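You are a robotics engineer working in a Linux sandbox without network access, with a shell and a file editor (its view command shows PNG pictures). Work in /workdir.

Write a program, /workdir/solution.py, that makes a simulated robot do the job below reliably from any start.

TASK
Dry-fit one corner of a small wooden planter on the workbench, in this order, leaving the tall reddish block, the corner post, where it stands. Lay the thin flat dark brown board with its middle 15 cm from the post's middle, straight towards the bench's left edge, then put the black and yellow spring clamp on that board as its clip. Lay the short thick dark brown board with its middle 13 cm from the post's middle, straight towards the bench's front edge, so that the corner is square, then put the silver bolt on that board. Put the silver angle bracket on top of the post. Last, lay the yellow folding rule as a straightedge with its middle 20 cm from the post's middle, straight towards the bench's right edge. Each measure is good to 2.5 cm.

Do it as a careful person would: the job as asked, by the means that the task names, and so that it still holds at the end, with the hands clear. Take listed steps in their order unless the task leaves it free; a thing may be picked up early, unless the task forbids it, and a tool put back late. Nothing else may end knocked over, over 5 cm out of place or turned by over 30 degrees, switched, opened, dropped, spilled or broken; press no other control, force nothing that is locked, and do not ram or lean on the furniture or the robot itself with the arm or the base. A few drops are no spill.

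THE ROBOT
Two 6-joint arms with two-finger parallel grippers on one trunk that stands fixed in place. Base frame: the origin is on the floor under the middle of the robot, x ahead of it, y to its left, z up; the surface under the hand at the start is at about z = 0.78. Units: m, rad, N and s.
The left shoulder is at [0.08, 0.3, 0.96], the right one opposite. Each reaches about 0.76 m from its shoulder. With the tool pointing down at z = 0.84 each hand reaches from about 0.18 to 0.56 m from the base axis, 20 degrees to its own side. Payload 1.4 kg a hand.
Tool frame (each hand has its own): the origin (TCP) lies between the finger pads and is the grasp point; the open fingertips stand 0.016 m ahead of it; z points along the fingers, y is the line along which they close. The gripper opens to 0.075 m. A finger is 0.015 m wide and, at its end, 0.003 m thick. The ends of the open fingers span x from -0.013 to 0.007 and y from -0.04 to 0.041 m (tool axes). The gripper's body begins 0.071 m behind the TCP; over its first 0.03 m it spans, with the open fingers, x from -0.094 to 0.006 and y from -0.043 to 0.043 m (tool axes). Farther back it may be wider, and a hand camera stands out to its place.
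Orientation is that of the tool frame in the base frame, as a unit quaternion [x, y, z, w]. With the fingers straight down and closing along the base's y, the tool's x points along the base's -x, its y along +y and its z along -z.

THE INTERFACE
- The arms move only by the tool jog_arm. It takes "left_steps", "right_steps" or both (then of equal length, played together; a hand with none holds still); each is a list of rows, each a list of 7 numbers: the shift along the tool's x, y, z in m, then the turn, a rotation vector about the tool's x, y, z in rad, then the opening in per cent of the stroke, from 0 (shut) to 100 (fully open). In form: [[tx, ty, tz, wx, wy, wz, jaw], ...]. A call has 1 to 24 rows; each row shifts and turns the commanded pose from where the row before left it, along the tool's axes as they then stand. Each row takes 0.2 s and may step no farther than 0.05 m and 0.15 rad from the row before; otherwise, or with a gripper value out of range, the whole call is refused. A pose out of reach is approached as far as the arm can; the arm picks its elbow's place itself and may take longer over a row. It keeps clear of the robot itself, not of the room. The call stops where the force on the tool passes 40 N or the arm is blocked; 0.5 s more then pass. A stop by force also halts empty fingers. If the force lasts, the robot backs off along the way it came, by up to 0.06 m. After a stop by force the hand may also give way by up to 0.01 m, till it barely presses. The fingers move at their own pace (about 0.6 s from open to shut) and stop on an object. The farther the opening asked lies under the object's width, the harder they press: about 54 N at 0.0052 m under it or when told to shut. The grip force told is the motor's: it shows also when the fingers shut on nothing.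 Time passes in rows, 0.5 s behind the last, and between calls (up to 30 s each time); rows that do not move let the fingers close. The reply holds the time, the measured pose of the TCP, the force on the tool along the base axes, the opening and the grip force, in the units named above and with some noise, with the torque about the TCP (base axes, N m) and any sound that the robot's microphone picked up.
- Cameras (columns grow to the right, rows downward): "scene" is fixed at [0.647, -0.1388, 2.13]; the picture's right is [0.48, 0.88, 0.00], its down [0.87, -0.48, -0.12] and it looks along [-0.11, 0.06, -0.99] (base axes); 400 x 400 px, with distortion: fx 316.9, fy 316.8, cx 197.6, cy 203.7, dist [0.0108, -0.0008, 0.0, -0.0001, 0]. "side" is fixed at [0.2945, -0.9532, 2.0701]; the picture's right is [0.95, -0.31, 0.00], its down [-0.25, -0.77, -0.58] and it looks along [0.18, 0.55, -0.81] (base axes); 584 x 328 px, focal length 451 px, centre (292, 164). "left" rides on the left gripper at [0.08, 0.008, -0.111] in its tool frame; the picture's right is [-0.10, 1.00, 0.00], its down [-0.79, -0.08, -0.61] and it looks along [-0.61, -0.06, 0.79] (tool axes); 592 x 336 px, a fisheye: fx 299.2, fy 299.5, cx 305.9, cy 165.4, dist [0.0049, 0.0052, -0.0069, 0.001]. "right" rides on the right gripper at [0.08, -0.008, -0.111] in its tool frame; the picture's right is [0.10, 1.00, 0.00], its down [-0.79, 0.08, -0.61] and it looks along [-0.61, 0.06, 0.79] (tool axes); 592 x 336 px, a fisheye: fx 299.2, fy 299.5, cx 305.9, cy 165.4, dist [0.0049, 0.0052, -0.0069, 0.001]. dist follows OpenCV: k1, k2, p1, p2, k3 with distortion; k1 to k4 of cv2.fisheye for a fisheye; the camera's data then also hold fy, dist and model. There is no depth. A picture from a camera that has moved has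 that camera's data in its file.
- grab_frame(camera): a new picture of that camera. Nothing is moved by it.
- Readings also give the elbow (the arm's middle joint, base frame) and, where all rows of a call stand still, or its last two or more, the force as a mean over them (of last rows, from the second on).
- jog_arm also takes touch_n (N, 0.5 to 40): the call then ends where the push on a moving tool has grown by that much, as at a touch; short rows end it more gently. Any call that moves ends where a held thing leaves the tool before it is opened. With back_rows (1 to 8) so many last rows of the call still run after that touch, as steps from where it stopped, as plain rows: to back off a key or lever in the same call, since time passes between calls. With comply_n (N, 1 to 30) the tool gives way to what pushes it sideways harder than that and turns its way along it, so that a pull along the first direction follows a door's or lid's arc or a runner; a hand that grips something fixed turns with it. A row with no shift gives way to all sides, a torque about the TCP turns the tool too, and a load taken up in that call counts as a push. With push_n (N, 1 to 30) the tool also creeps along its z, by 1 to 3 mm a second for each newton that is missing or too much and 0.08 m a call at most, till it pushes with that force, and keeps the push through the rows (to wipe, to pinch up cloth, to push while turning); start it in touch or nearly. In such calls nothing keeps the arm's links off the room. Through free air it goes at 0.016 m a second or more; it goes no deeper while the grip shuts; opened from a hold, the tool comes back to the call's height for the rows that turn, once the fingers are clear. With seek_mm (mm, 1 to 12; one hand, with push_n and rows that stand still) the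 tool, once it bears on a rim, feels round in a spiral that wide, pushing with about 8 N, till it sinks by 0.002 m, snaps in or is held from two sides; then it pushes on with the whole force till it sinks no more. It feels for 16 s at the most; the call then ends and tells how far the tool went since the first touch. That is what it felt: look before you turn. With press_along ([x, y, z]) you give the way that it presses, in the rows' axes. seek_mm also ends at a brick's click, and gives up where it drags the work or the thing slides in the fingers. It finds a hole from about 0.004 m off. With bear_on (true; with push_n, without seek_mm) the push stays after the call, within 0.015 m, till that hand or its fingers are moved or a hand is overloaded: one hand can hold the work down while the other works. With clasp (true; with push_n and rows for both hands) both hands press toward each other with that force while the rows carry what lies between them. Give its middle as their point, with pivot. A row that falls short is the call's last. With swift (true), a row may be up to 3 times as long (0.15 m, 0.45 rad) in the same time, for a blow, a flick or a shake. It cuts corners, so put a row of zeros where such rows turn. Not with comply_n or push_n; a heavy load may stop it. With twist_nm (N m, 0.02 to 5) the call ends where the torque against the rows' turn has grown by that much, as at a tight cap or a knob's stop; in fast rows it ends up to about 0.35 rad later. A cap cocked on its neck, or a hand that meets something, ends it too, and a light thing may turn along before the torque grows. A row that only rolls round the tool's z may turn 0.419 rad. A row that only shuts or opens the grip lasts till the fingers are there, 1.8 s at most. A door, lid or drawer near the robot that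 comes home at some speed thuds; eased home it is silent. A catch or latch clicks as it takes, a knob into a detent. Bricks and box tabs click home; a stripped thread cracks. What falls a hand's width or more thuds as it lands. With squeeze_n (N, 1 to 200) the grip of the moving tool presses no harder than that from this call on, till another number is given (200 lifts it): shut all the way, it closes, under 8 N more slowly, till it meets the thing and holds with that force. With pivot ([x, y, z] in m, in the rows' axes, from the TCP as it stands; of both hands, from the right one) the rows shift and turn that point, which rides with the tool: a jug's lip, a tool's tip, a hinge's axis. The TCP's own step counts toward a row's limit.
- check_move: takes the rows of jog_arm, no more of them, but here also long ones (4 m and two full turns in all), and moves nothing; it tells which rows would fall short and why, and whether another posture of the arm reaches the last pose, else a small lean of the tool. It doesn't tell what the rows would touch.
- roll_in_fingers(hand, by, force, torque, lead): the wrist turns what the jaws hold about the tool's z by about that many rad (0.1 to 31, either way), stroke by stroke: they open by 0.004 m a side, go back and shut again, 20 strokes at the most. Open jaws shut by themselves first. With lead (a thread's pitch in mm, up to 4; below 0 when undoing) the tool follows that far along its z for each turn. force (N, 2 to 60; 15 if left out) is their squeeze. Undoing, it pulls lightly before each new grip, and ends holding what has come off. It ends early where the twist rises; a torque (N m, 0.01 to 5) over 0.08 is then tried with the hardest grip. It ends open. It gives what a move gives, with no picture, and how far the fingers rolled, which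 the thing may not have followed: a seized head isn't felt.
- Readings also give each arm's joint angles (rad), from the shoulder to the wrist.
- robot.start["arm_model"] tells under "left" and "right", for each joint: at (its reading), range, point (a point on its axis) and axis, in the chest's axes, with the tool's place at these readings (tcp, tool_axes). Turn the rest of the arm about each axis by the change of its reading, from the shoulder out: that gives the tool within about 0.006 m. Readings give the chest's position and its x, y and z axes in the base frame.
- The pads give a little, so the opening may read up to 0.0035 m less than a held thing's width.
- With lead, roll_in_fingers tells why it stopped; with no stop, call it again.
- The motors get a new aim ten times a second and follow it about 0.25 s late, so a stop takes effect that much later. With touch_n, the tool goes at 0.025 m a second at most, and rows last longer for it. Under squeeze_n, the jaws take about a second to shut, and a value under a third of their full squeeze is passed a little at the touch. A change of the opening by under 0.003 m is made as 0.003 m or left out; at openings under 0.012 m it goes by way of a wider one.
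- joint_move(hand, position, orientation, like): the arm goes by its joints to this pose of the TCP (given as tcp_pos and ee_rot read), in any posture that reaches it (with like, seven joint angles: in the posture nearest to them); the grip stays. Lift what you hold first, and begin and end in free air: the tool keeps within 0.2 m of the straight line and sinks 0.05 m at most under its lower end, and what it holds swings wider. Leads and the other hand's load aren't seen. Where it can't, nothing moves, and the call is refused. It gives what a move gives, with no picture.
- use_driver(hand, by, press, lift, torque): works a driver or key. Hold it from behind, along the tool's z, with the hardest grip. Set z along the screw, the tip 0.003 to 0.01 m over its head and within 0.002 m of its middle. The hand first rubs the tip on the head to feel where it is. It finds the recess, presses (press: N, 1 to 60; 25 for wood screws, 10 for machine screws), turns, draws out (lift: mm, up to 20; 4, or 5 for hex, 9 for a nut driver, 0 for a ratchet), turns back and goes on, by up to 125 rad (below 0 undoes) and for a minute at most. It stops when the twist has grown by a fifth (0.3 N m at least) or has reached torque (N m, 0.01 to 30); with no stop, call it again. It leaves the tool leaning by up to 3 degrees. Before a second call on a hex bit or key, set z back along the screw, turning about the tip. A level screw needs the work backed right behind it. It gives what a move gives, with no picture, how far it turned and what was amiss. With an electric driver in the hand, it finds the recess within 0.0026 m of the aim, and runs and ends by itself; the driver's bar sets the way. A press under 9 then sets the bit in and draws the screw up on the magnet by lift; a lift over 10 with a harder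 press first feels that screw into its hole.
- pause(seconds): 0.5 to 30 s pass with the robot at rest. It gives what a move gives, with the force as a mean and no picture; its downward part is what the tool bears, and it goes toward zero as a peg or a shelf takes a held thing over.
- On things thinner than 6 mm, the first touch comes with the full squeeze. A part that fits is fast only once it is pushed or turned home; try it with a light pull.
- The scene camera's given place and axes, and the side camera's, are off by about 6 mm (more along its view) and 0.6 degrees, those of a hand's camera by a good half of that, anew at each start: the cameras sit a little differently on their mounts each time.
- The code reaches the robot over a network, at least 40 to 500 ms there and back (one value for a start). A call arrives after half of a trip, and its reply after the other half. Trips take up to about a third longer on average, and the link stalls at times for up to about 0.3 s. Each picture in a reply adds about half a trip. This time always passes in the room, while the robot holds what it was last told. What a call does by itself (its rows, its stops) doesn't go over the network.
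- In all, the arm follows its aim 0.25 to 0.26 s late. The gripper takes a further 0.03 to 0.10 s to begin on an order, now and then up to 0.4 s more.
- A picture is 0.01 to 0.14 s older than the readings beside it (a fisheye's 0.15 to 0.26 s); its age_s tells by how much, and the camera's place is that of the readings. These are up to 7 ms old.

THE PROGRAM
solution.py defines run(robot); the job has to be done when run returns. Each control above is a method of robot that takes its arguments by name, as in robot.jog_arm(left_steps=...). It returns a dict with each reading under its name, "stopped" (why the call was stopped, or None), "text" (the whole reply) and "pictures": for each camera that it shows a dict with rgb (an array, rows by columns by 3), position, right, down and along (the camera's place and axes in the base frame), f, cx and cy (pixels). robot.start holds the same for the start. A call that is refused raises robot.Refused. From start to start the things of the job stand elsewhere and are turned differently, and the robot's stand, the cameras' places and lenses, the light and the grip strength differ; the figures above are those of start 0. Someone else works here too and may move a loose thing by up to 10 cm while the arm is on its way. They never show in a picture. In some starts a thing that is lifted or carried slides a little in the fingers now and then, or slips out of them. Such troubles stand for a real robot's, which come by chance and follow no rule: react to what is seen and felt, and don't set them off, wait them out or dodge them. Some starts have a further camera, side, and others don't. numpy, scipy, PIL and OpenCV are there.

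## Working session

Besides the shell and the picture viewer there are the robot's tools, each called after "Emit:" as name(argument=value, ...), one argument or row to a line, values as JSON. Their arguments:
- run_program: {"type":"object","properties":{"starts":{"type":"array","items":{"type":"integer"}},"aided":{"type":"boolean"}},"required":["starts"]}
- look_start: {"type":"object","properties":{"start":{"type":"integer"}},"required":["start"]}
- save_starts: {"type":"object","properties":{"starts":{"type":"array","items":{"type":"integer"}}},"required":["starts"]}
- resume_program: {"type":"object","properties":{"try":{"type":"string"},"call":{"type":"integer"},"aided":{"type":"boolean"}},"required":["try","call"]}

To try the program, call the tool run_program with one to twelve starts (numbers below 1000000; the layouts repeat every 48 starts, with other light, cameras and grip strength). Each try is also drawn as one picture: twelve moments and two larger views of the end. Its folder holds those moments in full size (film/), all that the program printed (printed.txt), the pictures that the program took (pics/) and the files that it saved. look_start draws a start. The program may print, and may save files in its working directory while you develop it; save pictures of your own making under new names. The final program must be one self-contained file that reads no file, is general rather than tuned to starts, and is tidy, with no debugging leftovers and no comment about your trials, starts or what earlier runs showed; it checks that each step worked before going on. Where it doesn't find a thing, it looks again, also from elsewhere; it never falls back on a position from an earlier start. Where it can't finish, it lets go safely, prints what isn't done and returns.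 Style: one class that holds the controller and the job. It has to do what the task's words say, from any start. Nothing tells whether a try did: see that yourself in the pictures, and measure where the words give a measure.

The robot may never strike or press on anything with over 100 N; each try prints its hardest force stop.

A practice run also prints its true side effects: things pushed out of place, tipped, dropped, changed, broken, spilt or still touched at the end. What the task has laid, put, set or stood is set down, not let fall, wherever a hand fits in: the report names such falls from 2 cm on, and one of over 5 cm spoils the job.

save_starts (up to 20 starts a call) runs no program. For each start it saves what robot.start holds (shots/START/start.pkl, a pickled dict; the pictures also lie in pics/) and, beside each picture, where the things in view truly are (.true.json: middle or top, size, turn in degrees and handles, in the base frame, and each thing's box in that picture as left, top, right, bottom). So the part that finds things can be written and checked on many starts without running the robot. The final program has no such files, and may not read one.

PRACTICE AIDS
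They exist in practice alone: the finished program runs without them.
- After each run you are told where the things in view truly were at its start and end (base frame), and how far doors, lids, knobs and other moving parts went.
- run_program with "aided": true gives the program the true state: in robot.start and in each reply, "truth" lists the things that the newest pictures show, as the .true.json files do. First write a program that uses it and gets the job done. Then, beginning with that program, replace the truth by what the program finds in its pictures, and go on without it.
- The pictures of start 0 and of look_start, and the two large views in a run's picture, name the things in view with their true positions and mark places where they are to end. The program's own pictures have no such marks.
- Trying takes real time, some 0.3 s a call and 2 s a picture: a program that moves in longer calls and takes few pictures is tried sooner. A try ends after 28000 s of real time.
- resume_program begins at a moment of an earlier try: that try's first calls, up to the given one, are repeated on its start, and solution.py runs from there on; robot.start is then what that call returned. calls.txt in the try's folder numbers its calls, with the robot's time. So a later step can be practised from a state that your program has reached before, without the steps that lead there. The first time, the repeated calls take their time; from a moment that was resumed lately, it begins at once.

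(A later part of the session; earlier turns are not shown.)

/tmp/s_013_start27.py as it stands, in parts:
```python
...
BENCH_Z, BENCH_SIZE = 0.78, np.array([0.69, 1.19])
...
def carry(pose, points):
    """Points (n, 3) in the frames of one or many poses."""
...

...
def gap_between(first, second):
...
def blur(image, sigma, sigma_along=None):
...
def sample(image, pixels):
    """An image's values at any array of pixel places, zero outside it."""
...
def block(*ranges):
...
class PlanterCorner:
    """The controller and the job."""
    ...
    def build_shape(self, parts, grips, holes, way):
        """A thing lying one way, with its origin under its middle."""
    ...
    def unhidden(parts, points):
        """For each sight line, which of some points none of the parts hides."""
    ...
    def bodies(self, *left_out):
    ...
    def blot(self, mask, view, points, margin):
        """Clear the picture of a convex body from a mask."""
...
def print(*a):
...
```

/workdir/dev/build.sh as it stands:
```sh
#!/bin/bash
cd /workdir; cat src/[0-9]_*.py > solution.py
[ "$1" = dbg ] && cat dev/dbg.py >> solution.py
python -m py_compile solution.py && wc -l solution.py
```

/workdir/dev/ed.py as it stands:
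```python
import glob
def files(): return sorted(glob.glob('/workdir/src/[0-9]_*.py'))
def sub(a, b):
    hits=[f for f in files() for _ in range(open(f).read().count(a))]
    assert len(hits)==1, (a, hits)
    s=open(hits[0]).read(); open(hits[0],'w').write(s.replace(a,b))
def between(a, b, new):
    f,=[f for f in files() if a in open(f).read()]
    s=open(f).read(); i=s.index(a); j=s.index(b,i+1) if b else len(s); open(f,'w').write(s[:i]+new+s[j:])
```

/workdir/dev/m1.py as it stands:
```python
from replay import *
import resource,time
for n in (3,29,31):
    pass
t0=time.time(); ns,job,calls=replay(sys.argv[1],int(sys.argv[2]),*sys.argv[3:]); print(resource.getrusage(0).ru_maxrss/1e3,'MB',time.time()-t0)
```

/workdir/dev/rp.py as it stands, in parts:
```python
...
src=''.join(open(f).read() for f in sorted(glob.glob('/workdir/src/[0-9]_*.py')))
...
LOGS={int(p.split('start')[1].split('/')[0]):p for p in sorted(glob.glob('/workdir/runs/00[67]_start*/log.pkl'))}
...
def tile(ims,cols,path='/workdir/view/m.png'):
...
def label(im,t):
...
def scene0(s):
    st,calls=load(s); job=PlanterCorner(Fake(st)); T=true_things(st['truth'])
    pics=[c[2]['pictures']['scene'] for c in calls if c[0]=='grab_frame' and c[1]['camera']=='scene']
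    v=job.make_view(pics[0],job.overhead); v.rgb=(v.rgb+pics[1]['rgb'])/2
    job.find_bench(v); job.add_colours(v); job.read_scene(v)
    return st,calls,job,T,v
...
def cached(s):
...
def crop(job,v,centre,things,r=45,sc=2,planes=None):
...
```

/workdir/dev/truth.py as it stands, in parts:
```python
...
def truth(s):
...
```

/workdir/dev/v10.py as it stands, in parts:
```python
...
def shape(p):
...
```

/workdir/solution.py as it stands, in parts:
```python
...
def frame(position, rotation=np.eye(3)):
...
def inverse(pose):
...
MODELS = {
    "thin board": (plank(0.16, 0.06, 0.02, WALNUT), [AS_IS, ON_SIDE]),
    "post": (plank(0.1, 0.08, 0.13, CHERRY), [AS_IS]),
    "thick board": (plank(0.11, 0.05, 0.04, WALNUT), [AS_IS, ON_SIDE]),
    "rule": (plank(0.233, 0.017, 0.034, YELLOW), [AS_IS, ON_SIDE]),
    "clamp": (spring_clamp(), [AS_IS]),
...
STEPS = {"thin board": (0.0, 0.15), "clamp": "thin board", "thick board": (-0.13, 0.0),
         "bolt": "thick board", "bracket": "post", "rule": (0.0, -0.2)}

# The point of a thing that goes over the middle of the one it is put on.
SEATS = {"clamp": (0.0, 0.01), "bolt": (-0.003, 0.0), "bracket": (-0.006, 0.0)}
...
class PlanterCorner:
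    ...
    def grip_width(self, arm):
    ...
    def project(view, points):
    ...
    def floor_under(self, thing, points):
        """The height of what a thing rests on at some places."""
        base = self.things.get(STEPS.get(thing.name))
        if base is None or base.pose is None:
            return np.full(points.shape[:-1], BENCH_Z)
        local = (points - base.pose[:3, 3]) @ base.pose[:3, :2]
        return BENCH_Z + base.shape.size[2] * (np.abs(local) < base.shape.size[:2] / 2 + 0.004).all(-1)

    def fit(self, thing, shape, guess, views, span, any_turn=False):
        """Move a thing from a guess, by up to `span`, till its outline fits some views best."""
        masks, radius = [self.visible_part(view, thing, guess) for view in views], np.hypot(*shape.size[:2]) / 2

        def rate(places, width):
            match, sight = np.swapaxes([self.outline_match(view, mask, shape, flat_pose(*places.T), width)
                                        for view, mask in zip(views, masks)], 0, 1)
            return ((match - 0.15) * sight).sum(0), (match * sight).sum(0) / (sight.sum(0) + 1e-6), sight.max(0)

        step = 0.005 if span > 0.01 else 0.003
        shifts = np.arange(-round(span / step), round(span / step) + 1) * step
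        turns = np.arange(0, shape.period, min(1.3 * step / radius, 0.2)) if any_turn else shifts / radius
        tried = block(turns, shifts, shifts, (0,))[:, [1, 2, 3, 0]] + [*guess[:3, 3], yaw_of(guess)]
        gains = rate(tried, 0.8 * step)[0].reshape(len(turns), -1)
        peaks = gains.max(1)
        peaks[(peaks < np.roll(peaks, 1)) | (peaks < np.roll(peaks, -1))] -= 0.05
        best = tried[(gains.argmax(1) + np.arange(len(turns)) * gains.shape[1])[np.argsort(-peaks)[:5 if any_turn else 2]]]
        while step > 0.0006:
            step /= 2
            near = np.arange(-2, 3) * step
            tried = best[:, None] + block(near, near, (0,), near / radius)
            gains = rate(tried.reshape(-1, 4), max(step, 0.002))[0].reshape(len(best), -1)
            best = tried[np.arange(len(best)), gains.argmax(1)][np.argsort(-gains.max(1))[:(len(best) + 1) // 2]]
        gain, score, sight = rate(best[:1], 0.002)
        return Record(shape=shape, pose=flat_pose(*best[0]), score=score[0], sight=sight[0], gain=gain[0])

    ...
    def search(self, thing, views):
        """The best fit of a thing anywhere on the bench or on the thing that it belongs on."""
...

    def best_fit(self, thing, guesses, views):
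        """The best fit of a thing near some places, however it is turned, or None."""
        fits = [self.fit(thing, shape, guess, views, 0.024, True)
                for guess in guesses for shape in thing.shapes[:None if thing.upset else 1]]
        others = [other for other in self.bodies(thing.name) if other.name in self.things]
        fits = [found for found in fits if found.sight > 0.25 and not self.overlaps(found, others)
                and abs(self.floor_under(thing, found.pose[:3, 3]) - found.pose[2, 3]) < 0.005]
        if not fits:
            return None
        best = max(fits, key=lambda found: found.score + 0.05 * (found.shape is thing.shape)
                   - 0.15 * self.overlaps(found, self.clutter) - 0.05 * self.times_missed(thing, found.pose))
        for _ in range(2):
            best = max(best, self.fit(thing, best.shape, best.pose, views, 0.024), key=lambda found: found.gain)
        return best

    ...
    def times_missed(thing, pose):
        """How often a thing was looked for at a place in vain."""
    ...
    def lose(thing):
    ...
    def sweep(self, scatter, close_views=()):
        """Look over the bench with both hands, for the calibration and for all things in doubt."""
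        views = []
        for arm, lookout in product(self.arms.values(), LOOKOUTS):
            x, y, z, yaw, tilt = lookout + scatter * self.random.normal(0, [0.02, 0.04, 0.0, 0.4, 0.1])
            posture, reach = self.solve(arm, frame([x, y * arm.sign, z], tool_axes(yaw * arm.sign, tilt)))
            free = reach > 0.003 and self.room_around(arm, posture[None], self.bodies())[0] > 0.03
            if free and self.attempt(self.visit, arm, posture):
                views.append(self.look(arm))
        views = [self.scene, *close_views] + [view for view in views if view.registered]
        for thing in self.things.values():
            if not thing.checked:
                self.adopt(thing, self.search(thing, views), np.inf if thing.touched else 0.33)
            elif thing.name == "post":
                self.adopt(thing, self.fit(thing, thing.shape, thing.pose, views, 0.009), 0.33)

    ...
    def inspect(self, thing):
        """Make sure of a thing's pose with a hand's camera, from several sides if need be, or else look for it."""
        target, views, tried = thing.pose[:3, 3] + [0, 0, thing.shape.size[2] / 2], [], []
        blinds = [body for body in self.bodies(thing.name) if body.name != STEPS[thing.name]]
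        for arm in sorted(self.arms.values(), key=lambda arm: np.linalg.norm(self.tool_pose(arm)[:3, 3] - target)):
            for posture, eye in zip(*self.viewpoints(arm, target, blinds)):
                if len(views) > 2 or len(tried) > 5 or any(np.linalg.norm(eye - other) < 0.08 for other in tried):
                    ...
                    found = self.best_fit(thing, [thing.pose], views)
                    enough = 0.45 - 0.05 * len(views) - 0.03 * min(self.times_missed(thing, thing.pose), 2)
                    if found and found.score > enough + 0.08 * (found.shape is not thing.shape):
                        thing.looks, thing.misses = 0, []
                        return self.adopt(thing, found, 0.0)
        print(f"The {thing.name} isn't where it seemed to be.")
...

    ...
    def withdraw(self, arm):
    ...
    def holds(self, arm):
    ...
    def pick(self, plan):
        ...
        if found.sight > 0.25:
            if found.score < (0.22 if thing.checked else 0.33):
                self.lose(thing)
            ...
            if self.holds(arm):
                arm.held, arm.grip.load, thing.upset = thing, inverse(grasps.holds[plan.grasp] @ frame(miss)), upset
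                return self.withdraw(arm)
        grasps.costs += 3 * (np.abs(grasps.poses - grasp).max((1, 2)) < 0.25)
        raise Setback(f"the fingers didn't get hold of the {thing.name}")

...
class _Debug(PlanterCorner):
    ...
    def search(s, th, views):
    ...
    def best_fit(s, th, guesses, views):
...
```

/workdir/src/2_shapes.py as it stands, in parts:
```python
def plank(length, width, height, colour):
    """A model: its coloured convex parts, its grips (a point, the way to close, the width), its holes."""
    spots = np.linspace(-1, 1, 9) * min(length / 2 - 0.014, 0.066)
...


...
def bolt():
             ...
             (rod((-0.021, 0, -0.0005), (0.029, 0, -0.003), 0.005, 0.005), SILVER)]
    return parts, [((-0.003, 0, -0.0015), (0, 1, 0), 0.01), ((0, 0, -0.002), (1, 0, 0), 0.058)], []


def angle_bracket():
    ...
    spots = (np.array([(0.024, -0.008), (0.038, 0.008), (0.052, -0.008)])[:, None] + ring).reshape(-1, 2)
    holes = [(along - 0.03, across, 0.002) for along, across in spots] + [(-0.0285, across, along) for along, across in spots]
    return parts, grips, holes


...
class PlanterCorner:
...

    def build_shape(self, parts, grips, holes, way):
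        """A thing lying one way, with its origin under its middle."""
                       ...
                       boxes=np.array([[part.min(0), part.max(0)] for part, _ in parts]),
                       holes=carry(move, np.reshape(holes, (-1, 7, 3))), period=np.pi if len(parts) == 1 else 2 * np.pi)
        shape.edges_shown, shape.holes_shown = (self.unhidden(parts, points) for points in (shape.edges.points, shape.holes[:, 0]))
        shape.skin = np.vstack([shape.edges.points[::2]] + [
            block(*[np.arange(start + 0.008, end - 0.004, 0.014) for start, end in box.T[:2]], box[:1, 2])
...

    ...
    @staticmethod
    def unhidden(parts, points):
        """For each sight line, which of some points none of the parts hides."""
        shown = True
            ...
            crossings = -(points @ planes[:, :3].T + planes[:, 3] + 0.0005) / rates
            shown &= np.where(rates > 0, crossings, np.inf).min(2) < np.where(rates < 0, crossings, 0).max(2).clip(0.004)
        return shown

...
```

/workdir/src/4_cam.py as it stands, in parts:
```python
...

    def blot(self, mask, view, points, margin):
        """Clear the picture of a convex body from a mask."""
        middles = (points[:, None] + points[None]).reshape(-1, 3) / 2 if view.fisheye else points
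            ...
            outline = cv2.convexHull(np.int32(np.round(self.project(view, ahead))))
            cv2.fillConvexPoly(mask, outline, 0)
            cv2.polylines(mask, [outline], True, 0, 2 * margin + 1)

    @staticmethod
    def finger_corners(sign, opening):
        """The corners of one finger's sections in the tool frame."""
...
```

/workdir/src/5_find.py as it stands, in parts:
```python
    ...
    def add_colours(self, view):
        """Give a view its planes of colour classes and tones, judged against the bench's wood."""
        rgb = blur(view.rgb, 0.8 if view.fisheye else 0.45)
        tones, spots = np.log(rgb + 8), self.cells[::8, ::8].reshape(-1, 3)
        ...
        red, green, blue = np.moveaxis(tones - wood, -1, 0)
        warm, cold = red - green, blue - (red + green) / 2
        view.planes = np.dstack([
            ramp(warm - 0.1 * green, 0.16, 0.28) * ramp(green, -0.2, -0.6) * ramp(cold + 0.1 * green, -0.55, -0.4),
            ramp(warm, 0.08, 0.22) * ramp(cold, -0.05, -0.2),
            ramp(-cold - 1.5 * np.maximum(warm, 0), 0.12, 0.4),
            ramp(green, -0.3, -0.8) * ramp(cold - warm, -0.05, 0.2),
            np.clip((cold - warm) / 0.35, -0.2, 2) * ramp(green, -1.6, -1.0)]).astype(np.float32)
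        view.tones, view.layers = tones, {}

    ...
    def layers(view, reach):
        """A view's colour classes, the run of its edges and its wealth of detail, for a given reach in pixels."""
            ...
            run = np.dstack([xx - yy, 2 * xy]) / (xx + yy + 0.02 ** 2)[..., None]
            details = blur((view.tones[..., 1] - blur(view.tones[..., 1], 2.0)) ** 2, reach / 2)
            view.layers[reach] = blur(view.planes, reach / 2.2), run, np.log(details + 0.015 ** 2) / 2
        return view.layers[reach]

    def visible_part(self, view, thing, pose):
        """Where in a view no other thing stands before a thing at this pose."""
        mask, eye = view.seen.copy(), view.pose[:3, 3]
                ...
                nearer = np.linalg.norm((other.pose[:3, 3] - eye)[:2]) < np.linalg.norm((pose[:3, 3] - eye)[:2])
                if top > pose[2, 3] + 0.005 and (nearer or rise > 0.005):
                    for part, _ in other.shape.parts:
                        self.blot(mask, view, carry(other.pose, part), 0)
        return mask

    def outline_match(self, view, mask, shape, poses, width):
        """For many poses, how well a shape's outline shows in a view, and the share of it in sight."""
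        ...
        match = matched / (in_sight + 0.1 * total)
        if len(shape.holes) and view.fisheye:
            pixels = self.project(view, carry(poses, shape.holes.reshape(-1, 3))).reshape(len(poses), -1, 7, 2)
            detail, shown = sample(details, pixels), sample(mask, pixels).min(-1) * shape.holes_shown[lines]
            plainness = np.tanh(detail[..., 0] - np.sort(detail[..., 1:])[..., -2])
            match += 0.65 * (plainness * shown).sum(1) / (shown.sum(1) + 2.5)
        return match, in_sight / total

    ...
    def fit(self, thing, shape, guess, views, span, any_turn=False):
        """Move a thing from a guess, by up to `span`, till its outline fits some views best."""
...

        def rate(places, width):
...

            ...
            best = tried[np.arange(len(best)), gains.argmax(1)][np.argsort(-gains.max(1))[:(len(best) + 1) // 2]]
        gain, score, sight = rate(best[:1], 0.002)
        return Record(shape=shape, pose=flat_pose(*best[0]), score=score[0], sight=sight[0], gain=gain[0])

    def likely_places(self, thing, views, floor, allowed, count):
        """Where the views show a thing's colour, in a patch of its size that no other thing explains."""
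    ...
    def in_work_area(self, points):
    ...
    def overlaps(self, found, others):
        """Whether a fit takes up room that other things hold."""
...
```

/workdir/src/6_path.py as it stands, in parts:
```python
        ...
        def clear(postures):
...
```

View /workdir/view/m.png

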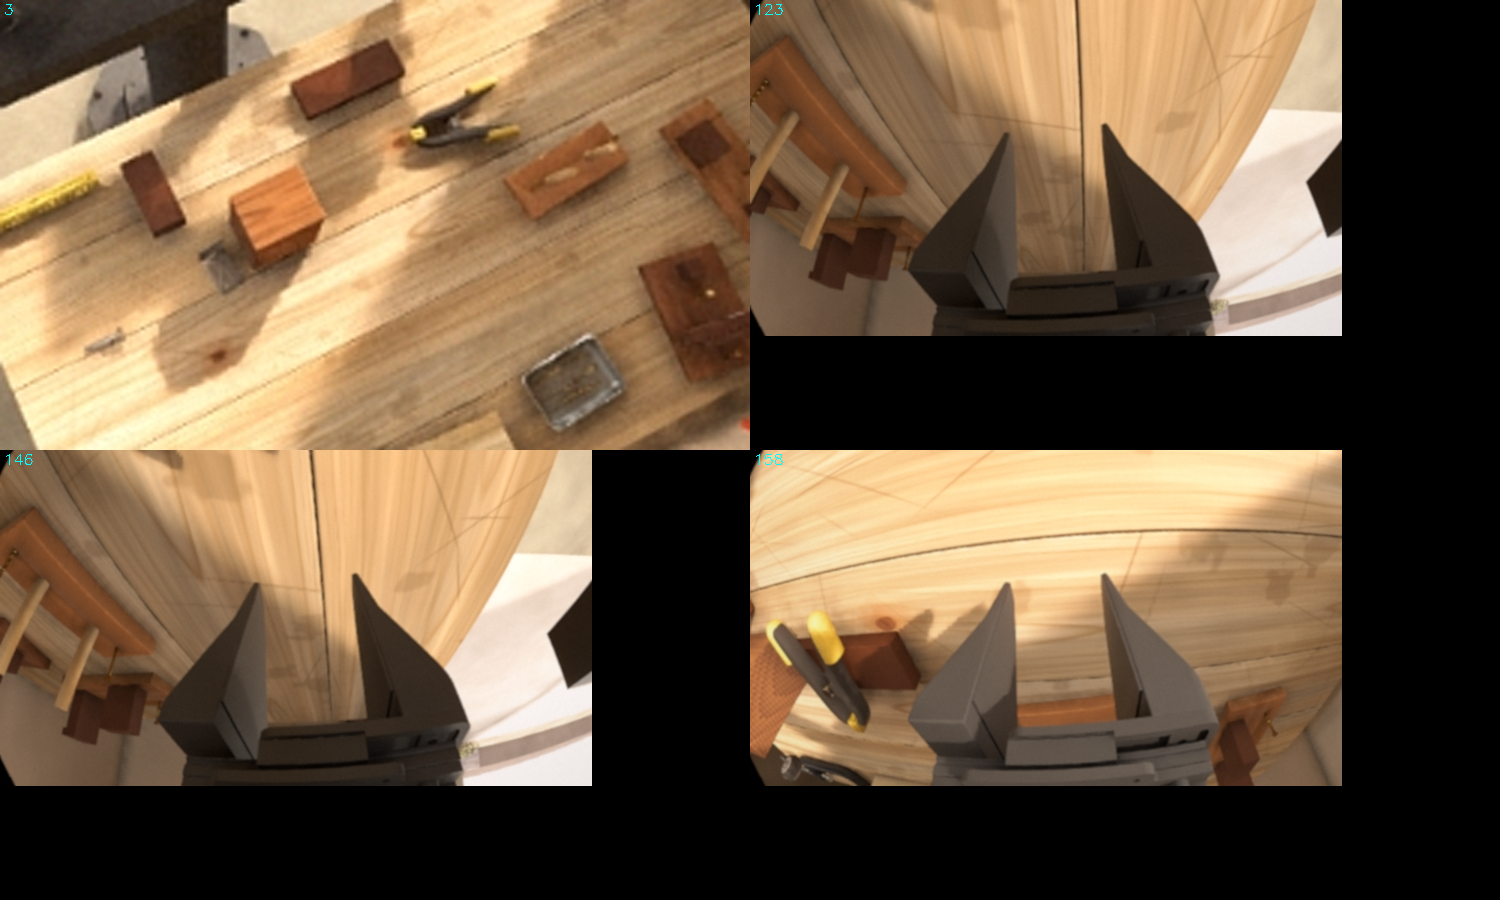

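```bash
cd /workdir; cat > dev/b8.py <<'E'
# bolt: true and false scores in single hand views; rank of the true place in scene and multi-view searches
from rp import *
import time
rng=np.random.default_rng(0); TT=[];FF=[]; out=''
for s in sorted(LOGS):
    job,V,T,tp=cached(s); th=job.things['bolt']; t=[];f=[]
    hv=[v for v in V if v.fisheye and v.truth.get('bolt') is not None]
    for v in hv:
        p=tp('bolt',v.truth['bolt']); m,sg=job.outline_match(v,job.visible_part(v,th,p),th.shape,p[None],.002); d=np.linalg.norm(v.pose[:3,3]-p[:3,3])
        if sg[0]>.6 and d<.33: t.append(job.fit(th,th.shape,p,[v],.012).score)
    keep=th.pose; th.pose=None; p=tp('bolt',T['bolt'])
    for v in [v for v in V if v.fisheye][::2]:
        n=0
        for g in job.likely_places(th,[v],BENCH_Z,lambda x: job.in_work_area(x)&(np.linalg.norm(x-v.pose[:3,3],axis=-1)<.3),5):
            if gap_between(g,p)>.07 and n<3:
                n+=1; g=job.fit(th,th.shape,g,[v],.024,True)
                if g.sight>.5 and not job.overlaps(g,job.bodies('bolt')): f.append(g.score)
    line='%2d true %s false %.2f'%(s,np.round(sorted(t),2),max(f))
    for views in ([V[0]],V[:9]):
        for n in ('bolt','bracket'):
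            o=job.things[n]; k,o.pose=o.pose,None; q=tp(n,T[n])
            G=list(job.likely_places(o,views,BENCH_Z,job.in_work_area,12)); r=[i for i,g in enumerate(G) if gap_between(g,q)<.03]
            line+=' | %s rank %s %.2f'%(n[:3],r[:1],job.fit(o,o.shape,q,views,.012).score); o.pose=k
    th.pose=keep; print(line); TT+=t; FF+=f
print('true',np.percentile(TT,[0,5,15,50]).round(2),'false',np.percentile(FF,[50,85,95,100]).round(2))
E
cd dev; export OMP_NUM_THREADS=1; python b8.py > /tmp/a1 2>&1 & sleep 4; cd ..; PYTHONPATH=dev python - <<'E'
from ed import *
sub('''    return parts, [((-0.003, 0, -0.0015), (0, 1, 0), 0.01), ((0, 0, -0.002), (1, 0, 0), 0.058)], []
''','''    marks = [[(x, 0, 0), (-0.042, 0, -0.006), (0.042, 0, -0.006), *block((x - 0.006, x + 0.006), (-0.019, 0.019), (-0.006,))]
             for x in np.linspace(-0.024, 0.024, 5)]
    return parts, [((-0.003, 0, -0.0015), (0, 1, 0), 0.01), ((0, 0, -0.002), (1, 0, 0), 0.058)], marks
''')
sub('''    """A model: its coloured convex parts, its grips (a point, the way to close, the width), its holes."""''',
'''    """A model: its coloured convex parts, its grips (a point, the way to close, the width), and its
    marks, which are points that show fine detail, each followed by six plain points round it."""''')
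sub('''    holes = [(along - 0.03''','''    marks = [(along - 0.03''')
sub('''    return parts, grips, holes''','''    return parts, grips, marks''')
sub('def build_shape(self, parts, grips, holes, way)','def build_shape(self, parts, grips, marks, way)')
sub('holes=carry(move, np.reshape(holes,','marks=carry(move, np.reshape(marks,')
sub('''        shape.edges_shown, shape.holes_shown = (self.unhidden(parts, points) for points in (shape.edges.points, shape.holes[:, 0]))
''','''        shape.edges_shown = self.unhidden(parts, shape.edges.points, 0.004)
        shape.marks_shown = self.unhidden(parts, shape.marks[:, 0], 0.012)
''')
sub('''    def unhidden(parts, points):
        """For each sight line, which of some points none of the parts hides."""''','''    def unhidden(parts, points, depth):
        """For each sight line, which of some points the parts cover by less than some depth."""''')
sub('.max(2).clip(0.004)','.max(2).clip(depth)')
sub('if len(shape.holes) and','if len(shape.marks) and')
sub('shape.holes.reshape(-1, 3)','shape.marks.reshape(-1, 3)')
sub('shape.holes_shown[lines]','shape.marks_shown[lines]')
sub('''        warm, cold = red - green, blue - (red + green) / 2
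''','''        warm, cold = red - green, blue - (red + green) / 2
        grey, probes = cold - warm, sample(np.dstack([green, cold - warm]), pixels)
        probes = probes[shown & (probes[:, 0] > -0.25)]
        if len(probes) > 50:
            levels = np.array_split(probes[np.argsort(probes[:, 0])], len(probes) // 50)
            grey = grey - np.interp(green, *np.transpose([np.median(level, 0) for level in levels]))
''')
sub('np.clip((cold - warm) / 0.35, -0.2, 2)','np.clip(grey / 0.35, -0.2, 2)')
sub('''judged against the bench's wood."""''','''judged against the bench's wood.
        Wood pales in bright light, so silver is judged against wood of the same brightness."""''')
sub('''        gain, score, sight = rate(best[:1], 0.002)
''','''        gain, score, sight = rate(best[:1], 0.002)
        for view in views:
            view.layers.clear()
''')
E
cd dev; python b8.py; wait; echo OLD; cat /tmp/a1
```

```text
 0 true [0.93] false 0.52 | bol rank [0] 0.35 | bra rank [0] 0.54 | bol rank [0] 0.57 | bra rank [0] 0.57
 3 true [0.94] false 0.47 | bol rank [0] 0.37 | bra rank [0] 0.39 | bol rank [0] 0.50 | bra rank [0] 0.61
 4 true [0.62] false 0.57 | bol rank [0] 0.30 | bra rank [0] 0.37 | bol rank [0] 0.49 | bra rank [0] 0.59
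 7 true [0.76 0.97] false 0.62 | bol rank [0] 0.31 | bra rank [0] 0.39 | bol rank [0] 0.52 | bra rank [0] 0.58
 8 true [0.85] false 0.51 | bol rank [0] 0.27 | bra rank [0] 0.39 | bol rank [0] 0.57 | bra rank [0] 0.43
 9 true [0.91] false 0.55 | bol rank [0] 0.33 | bra rank [0] 0.34 | bol rank [0] 0.48 | bra rank [1] 0.47
10 true [0.74 0.83] false 0.57 | bol rank [1] 0.32 | bra rank [0] 0.29 | bol rank [4] 0.49 | bra rank [0] 0.58
16 true [0.95] false 0.43 | bol rank [0] 0.30 | bra rank [0] 0.51 | bol rank [0] 0.43 | bra rank [0] 0.58
17 true [1.05] false 0.62 | bol rank [0] 0.44 | bra rank [0] 0.38 | bol rank [0] 0.62 | bra rank [3] 0.36
22 true [0.51 0.68 0.68] false 0.54 | bol rank [0] 0.31 | bra rank [0] 0.47 | bol rank [0] 0.50 | bra rank [0] 0.62
25 true [0.94 0.96] false 0.63 | bol rank [0] 0.31 | bra rank [0] 0.31 | bol rank [0] 0.58 | bra rank [0] 0.47
30 true [0.79] false 0.59 | bol rank [0] 0.32 | bra rank [0] 0.38 | bol rank [] 0.40 | bra rank [3] 0.40
31 true [0.71 0.81 0.84] false 0.48 | bol rank [0] 0.36 | bra rank [0] 0.26 | bol rank [0] 0.54 | bra rank [1] 0.47
33 true [] false 0.42 | bol rank [0] 0.32 | bra rank [0] 0.52 | bol rank [0] 0.36 | bra rank [0] 0.56
35 true [0.98] false 0.56 | bol rank [0] 0.20 | bra rank [0] 0.35 | bol rank [0] 0.54 | bra rank [0] 0.49
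true [0.51 0.62 0.68 0.84] false [0.43 0.53 0.57 0.63]
OLD
 0 true [0.62] false 0.37 | bol rank [0] 0.36 | bra rank [0] 0.47 | bol rank [0] 0.44 | bra rank [0] 0.53
 3 true [0.67] false 0.29 | bol rank [0] 0.37 | bra rank [0] 0.37 | bol rank [0] 0.38 | bra rank [0] 0.59
 4 true [0.41] false 0.32 | bol rank [2] 0.27 | bra rank [0] 0.31 | bol rank [0] 0.34 | bra rank [0] 0.54
 7 true [0.64 0.65] false 0.20 | bol rank [0] 0.34 | bra rank [0] 0.36 | bol rank [0] 0.44 | bra rank [0] 0.49
 8 true [0.55] false 0.37 | bol rank [0] 0.26 | bra rank [0] 0.35 | bol rank [0] 0.41 | bra rank [1] 0.42
 9 true [0.68] false 0.34 | bol rank [0] 0.35 | bra rank [0] 0.31 | bol rank [0] 0.38 | bra rank [1] 0.40
10 true [0.5 0.5] false 0.28 | bol rank [2] 0.27 | bra rank [0] 0.24 | bol rank [8] 0.36 | bra rank [0] 0.54
16 true [0.57] false 0.27 | bol rank [0] 0.31 | bra rank [0] 0.44 | bol rank [0] 0.38 | bra rank [0] 0.55
17 true [0.68] false 0.33 | bol rank [0] 0.46 | bra rank [0] 0.36 | bol rank [0] 0.51 | bra rank [4] 0.35
22 true [0.31 0.44 0.47] false 0.39 | bol rank [0] 0.30 | bra rank [0] 0.47 | bol rank [0] 0.34 | bra rank [0] 0.60
25 true [0.61 0.65] false 0.27 | bol rank [0] 0.33 | bra rank [0] 0.28 | bol rank [0] 0.44 | bra rank [0] 0.41
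30 true [0.46] false 0.43 | bol rank [6] 0.29 | bra rank [0] 0.33 | bol rank [] 0.26 | bra rank [] 0.44
31 true [0.59 0.65 0.66] false 0.33 | bol rank [0] 0.45 | bra rank [0] 0.25 | bol rank [0] 0.50 | bra rank [1] 0.48
33 true [] false 0.31 | bol rank [0] 0.36 | bra rank [0] 0.54 | bol rank [0] 0.35 | bra rank [0] 0.56
35 true [0.63] false 0.30 | bol rank [0] 0.20 | bra rank [0] 0.31 | bol rank [0] 0.33 | bra rank [0] 0.45
true [0.31 0.41 0.46 0.61] false [0.26 0.31 0.37 0.43]
```

```bash
cd /workdir; PYTHONPATH=dev python - <<'E'
from ed import *
sub('''            details = blur((view.tones[..., 1] - blur(view.tones[..., 1], 2.0)) ** 2, reach / 2)
            view.layers[reach] = blur(view.planes, reach / 2.2), run, np.log(details + 0.015 ** 2) / 2
''','''            down, right = np.gradient(view.tones[..., 1])
            xx, yy, xy = (blur(a * b, max(reach / 2, 1.6)) for a, b in ((right, right), (down, down), (right, down)))
            details = np.log(xx + yy - np.hypot(xx - yy, 2 * xy) + 0.012 ** 2) / 2
            view.layers[reach] = blur(view.planes, reach / 2.2), run, details
''')
s=open('dev/b8.py').read()
s=s.replace("f.append(g.score)","f.append(g.score); IM.append((g.score,label(crop(job,v,g.pose[:3,3],[g],r=50,sc=2),'%d %.2f'%(s,g.score))))").replace("out=''","IM=[]")+"tile([i for _,i in sorted(IM,key=lambda a:-a[0])[:14]],7)\n"
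s=s.replace("    for views in ([V[0]],V[:9]):","    for views in ([V[0]],V[:9])[:2*len(sys.argv[1:])]:")
open('dev/b8.py','w').write(s)
E
cd dev; export OMP_NUM_THREADS=1; python b4.py > /tmp/a1 & python b8.py; wait; cat /tmp/a1
```

```text
 0 true [0.87] false 0.37
 3 true [1.01] false 0.33
 4 true [0.64] false 0.57
 7 true [0.85 0.85] false 0.59
 8 true [0.8] false 0.49
 9 true [0.93] false 0.51
10 true [0.76 0.85] false 0.46
16 true [0.96] false 0.52
17 true [1.04] false 0.39
22 true [0.55 0.72 0.74] false 0.39
25 true [0.94 0.97] false 0.38
30 true [0.87] false 0.59
31 true [0.7  0.76 0.81] false 0.43
33 true [] false 0.34
35 true [0.98] false 0.46
true [0.55 0.64 0.72 0.85] false [0.32 0.46 0.52 0.59]
   miss 22 10    7   -6   -1 0.70
   miss 22 11    7   -4   -1 1.05
   miss 22 12    6   -5    1 1.07
now true [0.44 0.51 0.61 0.75] false [0.18 0.26 0.29 0.32] misses 3 of 40 55s
```

View /workdir/view/m.png

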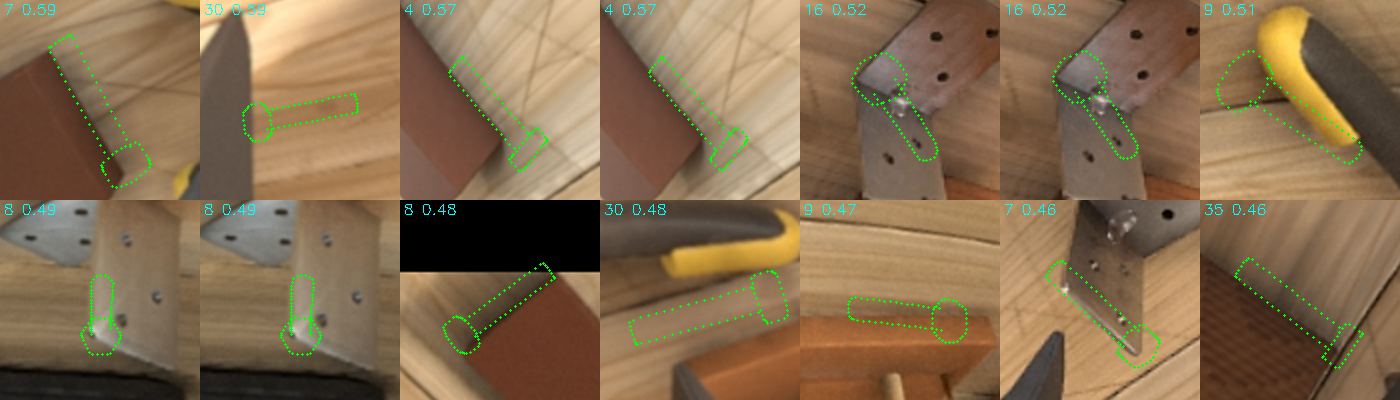

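```bash
cd /workdir; PYTHONPATH=dev python - <<'E'
from ed import *
sub('''            plainness = np.tanh(detail[..., 0] - np.sort(detail[..., 1:])[..., -2])
            match += 0.65 * (plainness * shown).sum(1) / (shown.sum(1) + 2.5)
''','''            marked = np.tanh(1.3 * (detail[..., 0] - np.sort(detail[..., 1:])[..., -2]))
            match += 0.65 * (marked * np.abs(marked) * shown).sum(1) / (shown.sum(1) + 2.5)
''')
sub('''    def blot(self, mask, view, points, margin):
        """Clear the picture of a convex body from a mask."""''','''    def blot(self, mask, view, points, margin, whole=True):
        """Clear the picture of a convex body from a mask, or only a band along its outline."""''')
sub('''            cv2.fillConvexPoly(mask, outline, 0)
            cv2.polylines(mask, [outline], True, 0, 2 * margin + 1)
''','''            cv2.polylines(mask, [outline], True, 0, 2 * margin + 1)
            if whole:
                cv2.fillConvexPoly(mask, outline, 0)
''')
sub('''                if top > pose[2, 3] + 0.005 and (nearer or rise > 0.005):
                    for part, _ in other.shape.parts:
                        self.blot(mask, view, carry(other.pose, part), 0)
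''','''                before = top > pose[2, 3] + 0.005 and (nearer or rise > 0.005)
                for part, _ in other.shape.parts * bool(before or view.fisheye):
                    self.blot(mask, view, carry(other.pose, part), 2 * view.fisheye, before)
''')
sub('''        """Where in a view no other thing stands before a thing at this pose."""''','''        """Where in a view no other thing stands before a thing at this pose, or shows its own outline."""''')
E
cd dev; export OMP_NUM_THREADS=1; python b4.py > /tmp/a1 & python b8.py 1; wait; cat /tmp/a1
```

```text
 0 true [0.86] false 0.34 | bol rank [0] 0.35 | bra rank [0] 0.54 | bol rank [0] 0.47 | bra rank [0] 0.55
 3 true [1.] false 0.33 | bol rank [0] 0.37 | bra rank [0] 0.39 | bol rank [0] 0.46 | bra rank [0] 0.56
 4 true [0.63] false 0.35 | bol rank [0] 0.30 | bra rank [0] 0.37 | bol rank [0] 0.44 | bra rank [0] 0.54
 7 true [0.75 0.82] false 0.45 | bol rank [0] 0.31 | bra rank [0] 0.39 | bol rank [0] 0.43 | bra rank [0] 0.54
 8 true [0.78] false 0.37 | bol rank [0] 0.27 | bra rank [0] 0.39 | bol rank [0] 0.53 | bra rank [0] 0.36
 9 true [0.92] false 0.42 | bol rank [0] 0.33 | bra rank [0] 0.34 | bol rank [0] 0.39 | bra rank [1] 0.42
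10 true [0.74 0.85] false 0.43 | bol rank [1] 0.32 | bra rank [0] 0.29 | bol rank [4] 0.47 | bra rank [0] 0.53
16 true [0.97] false 0.47 | bol rank [0] 0.30 | bra rank [0] 0.51 | bol rank [0] 0.46 | bra rank [0] 0.56
17 true [1.05] false 0.34 | bol rank [0] 0.44 | bra rank [0] 0.38 | bol rank [0] 0.55 | bra rank [3] 0.33
22 true [0.53 0.72 0.72] false 0.40 | bol rank [0] 0.31 | bra rank [0] 0.47 | bol rank [0] 0.47 | bra rank [0] 0.58
25 true [0.94 0.98] false 0.42 | bol rank [0] 0.31 | bra rank [0] 0.31 | bol rank [0] 0.54 | bra rank [0] 0.40
30 true [0.87] false 0.53 | bol rank [0] 0.32 | bra rank [0] 0.38 | bol rank [] 0.42 | bra rank [3] 0.42
31 true [0.65 0.69 0.78] false 0.40 | bol rank [0] 0.36 | bra rank [0] 0.26 | bol rank [0] 0.46 | bra rank [1] 0.47
33 true [] false 0.29 | bol rank [0] 0.32 | bra rank [0] 0.52 | bol rank [0] 0.36 | bra rank [0] 0.53
35 true [0.98] false 0.45 | bol rank [0] 0.20 | bra rank [0] 0.35 | bol rank [0] 0.53 | bra rank [0] 0.45
true [0.53 0.63 0.69 0.82] false [0.28 0.4  0.45 0.53]
   miss 22 10    7   -6   -2 0.68
   miss 22 11    7   -4   -1 1.04
   miss 22 12    7   -4    1 1.07
now true [0.4  0.52 0.6  0.74] false [0.17 0.23 0.26 0.43] misses 3 of 40 68s
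```

View /workdir/view/m.png

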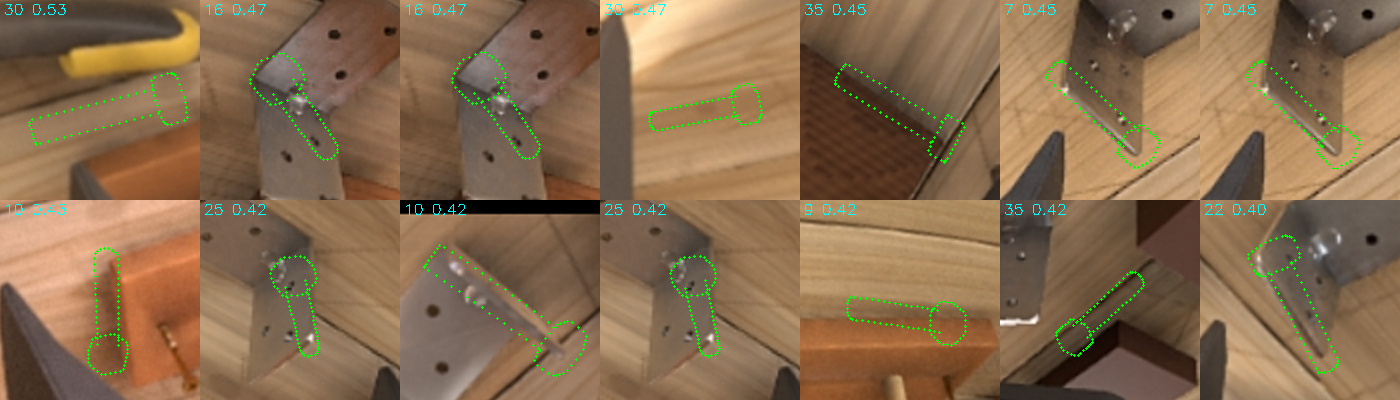

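```bash
cd /workdir/dev; cat > b9.py <<'E'
from rp import *
import rp
s=rp.src.replace("        return match, in_sight / total","        if len(poses)==1: self.parts=[(weights*np.clip(step,-1,1)).sum()/weights.sum(),(weights*along).sum()/weights.sum(),match[0]-matched[0]/(in_sight+.1*total)[0],reach]; self.detail=detail[0] if view.fisheye else 0\n        return match, in_sight / total")
ns={}; exec(compile(s,'v','exec'),ns); PlanterCorner.outline_match=ns['PlanterCorner'].outline_match
job,V,T,tp=cached(30); th=job.things['bolt']; th.pose=None; p=tp('bolt',T['bolt']); ims=[]
for v in [v for v in V if v.fisheye][::2]:
    for g in job.likely_places(th,[v],BENCH_Z,lambda x: job.in_work_area(x)&(np.linalg.norm(x-v.pose[:3,3],axis=-1)<.3),5):
        g=job.fit(th,th.shape,g,[v],.024,True)
        if g.score>.4 and g.sight>.5:
            print('%.2f %.2f gap %.2f'%(g.score,g.sight,gap_between(g.pose,p)),np.round(job.parts,2)); print(job.detail[::2].round(1))
            ims+=[crop(job,v,g.pose[:3,3],[g],r=60,sc=2),crop(job,v,g.pose[:3,3],None,r=60,sc=2,planes=np.dstack([v.planes[...,4]*200+40]*3)),crop(job,v,g.pose[:3,3],None,r=60,sc=2,planes=np.dstack([(job.layers(v,2)[2]+4.5)*100]*3))]
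tile(ims[:12],6)
E
OMP_NUM_THREADS=1 python b9.py
```

```text
0.53 0.81 gap 0.62 [0.7  0.46 0.   3.  ]
[[-4.2 -4.3 -4.4 -4.  -4.1 -4.3 -4.3]
 [-4.4 -4.3 -4.4 -4.3 -4.2 -3.4 -4.3]
 [-4.4 -4.3 -4.4 -4.2 -4.1 -4.1 -4.3]]
0.47 1.00 gap 0.48 [0.65 0.35 0.   2.  ]
[[-4.4 -4.  -3.9 -4.4 -4.2 -4.4 -4.1]
 [-4.2 -4.  -3.9 -4.4 -4.2 -4.4 -4.4]
 [-4.4 -4.  -3.9 -4.3 -4.4 -3.5 -4.4]]
```

View /workdir/view/m.png

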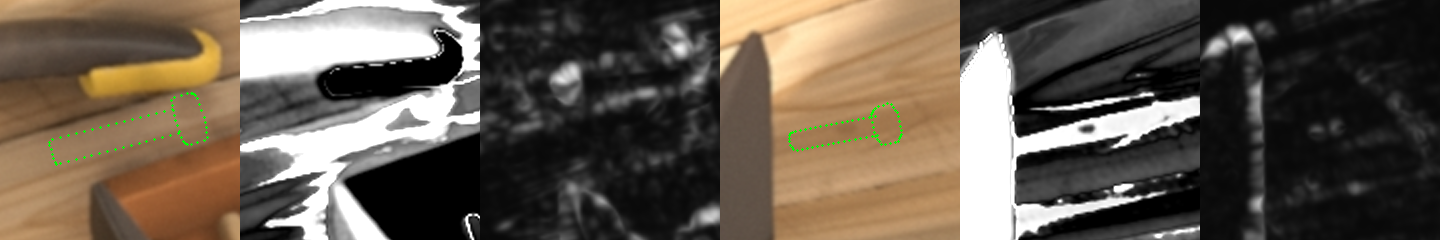

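```bash
cd /workdir; PYTHONPATH=dev python - <<'E'
from ed import *
between('''        grey, probes = cold - warm''','''        view.planes = np.dstack([''','''        levels, greys = sample(np.dstack([green, cold - warm]), pixels)[shown].T
        alike = {level: greys[(np.abs(levels - level) < 0.1) & (greys > -0.15)] for level in np.arange(0.15, 1.5, 0.1)}
        paling = [(0, 0)] + [(level, max(np.median(values), 0)) for level, values in alike.items() if len(values) > 25]
        grey = cold - warm - np.interp(green, *np.transpose(paling))
''')
E
cd dev; export OMP_NUM_THREADS=1; python b4.py > /tmp/a1 & python b8.py 1; wait; cat /tmp/a1
```

```text
 0 true [0.89] false 0.33 | bol rank [0] 0.35 | bra rank [0] 0.49 | bol rank [0] 0.49 | bra rank [0] 0.50
 3 true [1.01] false 0.33 | bol rank [0] 0.37 | bra rank [0] 0.37 | bol rank [0] 0.46 | bra rank [0] 0.55
 4 true [0.64] false 0.34 | bol rank [2] 0.27 | bra rank [0] 0.31 | bol rank [0] 0.42 | bra rank [0] 0.47
 7 true [0.78 0.84] false 0.45 | bol rank [1] 0.32 | bra rank [0] 0.36 | bol rank [0] 0.46 | bra rank [0] 0.47
 8 true [0.74] false 0.36 | bol rank [0] 0.26 | bra rank [0] 0.37 | bol rank [0] 0.51 | bra rank [0] 0.34
 9 true [0.93] false 0.35 | bol rank [0] 0.33 | bra rank [0] 0.31 | bol rank [0] 0.39 | bra rank [1] 0.35
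10 true [0.76 0.86] false 0.43 | bol rank [1] 0.28 | bra rank [0] 0.25 | bol rank [3] 0.46 | bra rank [0] 0.49
16 true [0.97] false 0.45 | bol rank [0] 0.31 | bra rank [0] 0.46 | bol rank [0] 0.46 | bra rank [0] 0.60
17 true [1.06] false 0.34 | bol rank [0] 0.46 | bra rank [0] 0.36 | bol rank [0] 0.56 | bra rank [4] 0.32
22 true [0.54 0.71 0.73] false 0.39 | bol rank [0] 0.31 | bra rank [0] 0.47 | bol rank [0] 0.49 | bra rank [0] 0.58
25 true [0.94 1.01] false 0.42 | bol rank [0] 0.32 | bra rank [0] 0.28 | bol rank [0] 0.56 | bra rank [0] 0.34
30 true [0.87] false 0.42 | bol rank [0] 0.34 | bra rank [0] 0.34 | bol rank [10] 0.46 | bra rank [5] 0.39
31 true [0.67 0.69 0.83] false 0.40 | bol rank [0] 0.38 | bra rank [0] 0.25 | bol rank [0] 0.48 | bra rank [1] 0.46
33 true [] false 0.31 | bol rank [0] 0.34 | bra rank [0] 0.52 | bol rank [0] 0.37 | bra rank [0] 0.51
35 true [0.99] false 0.41 | bol rank [0] 0.20 | bra rank [0] 0.32 | bol rank [0] 0.52 | bra rank [0] 0.42
true [0.54 0.64 0.69 0.84] false [0.29 0.36 0.43 0.45]
   miss 22 10    8   -5   -3 0.71
   miss 22 11    7   -4   -1 1.01
   miss 22 12    7   -4    1 1.06
now true [0.41 0.5  0.54 0.71] false [0.16 0.22 0.25 0.32] misses 3 of 40 67s
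```

```bash
cd /workdir; cat runs/01[34]_start*/log.txt | grep '   fit ' | python -c "
import sys,collections,re
d=collections.defaultdict(list)
for l in sys.stdin:
    m=re.search(r'fit (.*?) (-?[\d.]+)/([\d.]+)',l); d[m[1]].append((float(m[2]),float(m[3])))
for k,v in d.items(): print(k,len(v),sorted(v)[:5])"
PYTHONPATH=dev python - <<'E'
from ed import *
sub('''# The point of a thing that goes''','''# The score of a fit that shows a thing beyond doubt in one close view.
PROOF = {**dict.fromkeys(MODELS, 0.38), "bracket": 0.41, "bolt": 0.52}

# The point of a thing that goes''')
between('''        base = self.things.get(STEPS.get(thing.name))
        guesses = list(self.likely_places''','''    def best_fit(''','''        base, guesses = self.things.get(STEPS.get(thing.name)), [] if thing.pose is None else [thing.pose]
        for count in {1, len(views)}:
            places = list(self.likely_places(thing, views[:count], BENCH_Z, self.in_work_area, 4 + 2 * len(thing.misses)))
            if base and base.pose is not None and thing.touched:
                places += self.likely_places(thing, views[:count], base.pose[2, 3] + base.shape.size[2],
                                             lambda spots: self.floor_under(thing, spots) > BENCH_Z, 1)
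            guesses += [place for place in places if all(gap_between(place, guess) > 0.012 for guess in guesses)]
        return self.best_fit(thing, guesses, views)

''')
sub('''        masks, radius = [self.visible_part''','''        views = [view for view in views if sample(view.seen, self.project(view, carry(guess, shape.skin))).any()] or views[:1]
        masks, radius = [self.visible_part''')
sub('''                    enough = 0.45 - 0.05 * len(views) - 0.03 * min(self.times_missed(thing, thing.pose), 2)
                    if found and found.score > enough + 0.08 * (found.shape is not thing.shape):
                        thing.looks, thing.misses = 0, []
''','''                    share = 1.2 - 0.13 * len(views) - 0.04 * min(self.times_missed(thing, thing.pose), 2)
                    if found and found.score > PROOF[thing.name] * (share + 0.15 * (found.shape is not thing.shapes[0])):
                        thing.looks = 0
''')
sub('np.inf if thing.touched else 0.33)','np.inf if thing.touched else 0.85 * PROOF[thing.name])')
sub('if found.score < (0.22 if thing.checked else 0.33):','if found.score < PROOF[thing.name] * (0.62 if thing.checked else 0.85):')
sub('''                arm.held, arm.grip.load, thing.upset = thing, inverse(grasps.holds[plan.grasp] @ frame(miss)), upset
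                return self.withdraw(arm)
''','''                arm.held, arm.grip.load = thing, inverse(grasps.holds[plan.grasp] @ frame(miss))
                thing.upset, thing.misses = upset, []
                return self.withdraw(arm)
            if self.grip_width(arm) < 0.001:
                self.lose(thing)
''')
E
dev/build.sh dbg; cd dev; OMP_NUM_THREADS=1 python m1.py 014_start23 30 /workdir/solution.py; tail -6 /tmp/replay_log.txt
```

```text
clamp 24 [(0.45, 0.56), (0.48, 0.64), (0.48, 0.88), (0.5, 0.71), (0.5, 0.95)]
thin board 13 [(0.35, 0.57), (0.35, 0.9), (0.36, 0.77), (0.37, 0.67), (0.4, 0.61)]
thick board 21 [(0.34, 0.59), (0.34, 1.0), (0.35, 0.73), (0.35, 0.74), (0.37, 0.75)]
bolt 21 [(0.25, 1.0), (0.26, 1.0), (0.27, 0.15), (0.27, 1.0), (0.29, 1.0)]
bracket 13 [(0.36, 0.47), (0.41, 0.33), (0.44, 0.57), (0.55, 0.65), (0.57, 0.69)]
rule 16 [(0.63, 0.67), (0.66, 0.63), (0.66, 0.67), (0.67, 0.66), (0.68, 0.66)]
1704 solution.py
566.872 MB 65.29165077209473
[26 91s] survey thin *(-0 -4 1d) post*(5 19 2d) thick*(2 -3 1d) rule*(4 -1 1d) clamp*(-0 -1 0d) brack*(1 -0 -0d) bolt*(5 1 3d)
[26 91s] PICK clamp left w16 open50 tilt12 slant0 cost4.5 at [0.467 0.158 0.799] entry [0.    0.    0.043]
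[29 98s]    look left reg [-1.4  1.2 -0.7] h154
[29 98s]    fit clamp 0.62/0.84 was (-0 -1 0d) now (0 -2 0d)
[29 98s]    reconciled (-0 -2 0d) tool [ 0.  0. -0.]
[30 100s]       glide [-0.4  0.9 -1.1] F [-5.  2.  0.] w49.9
```

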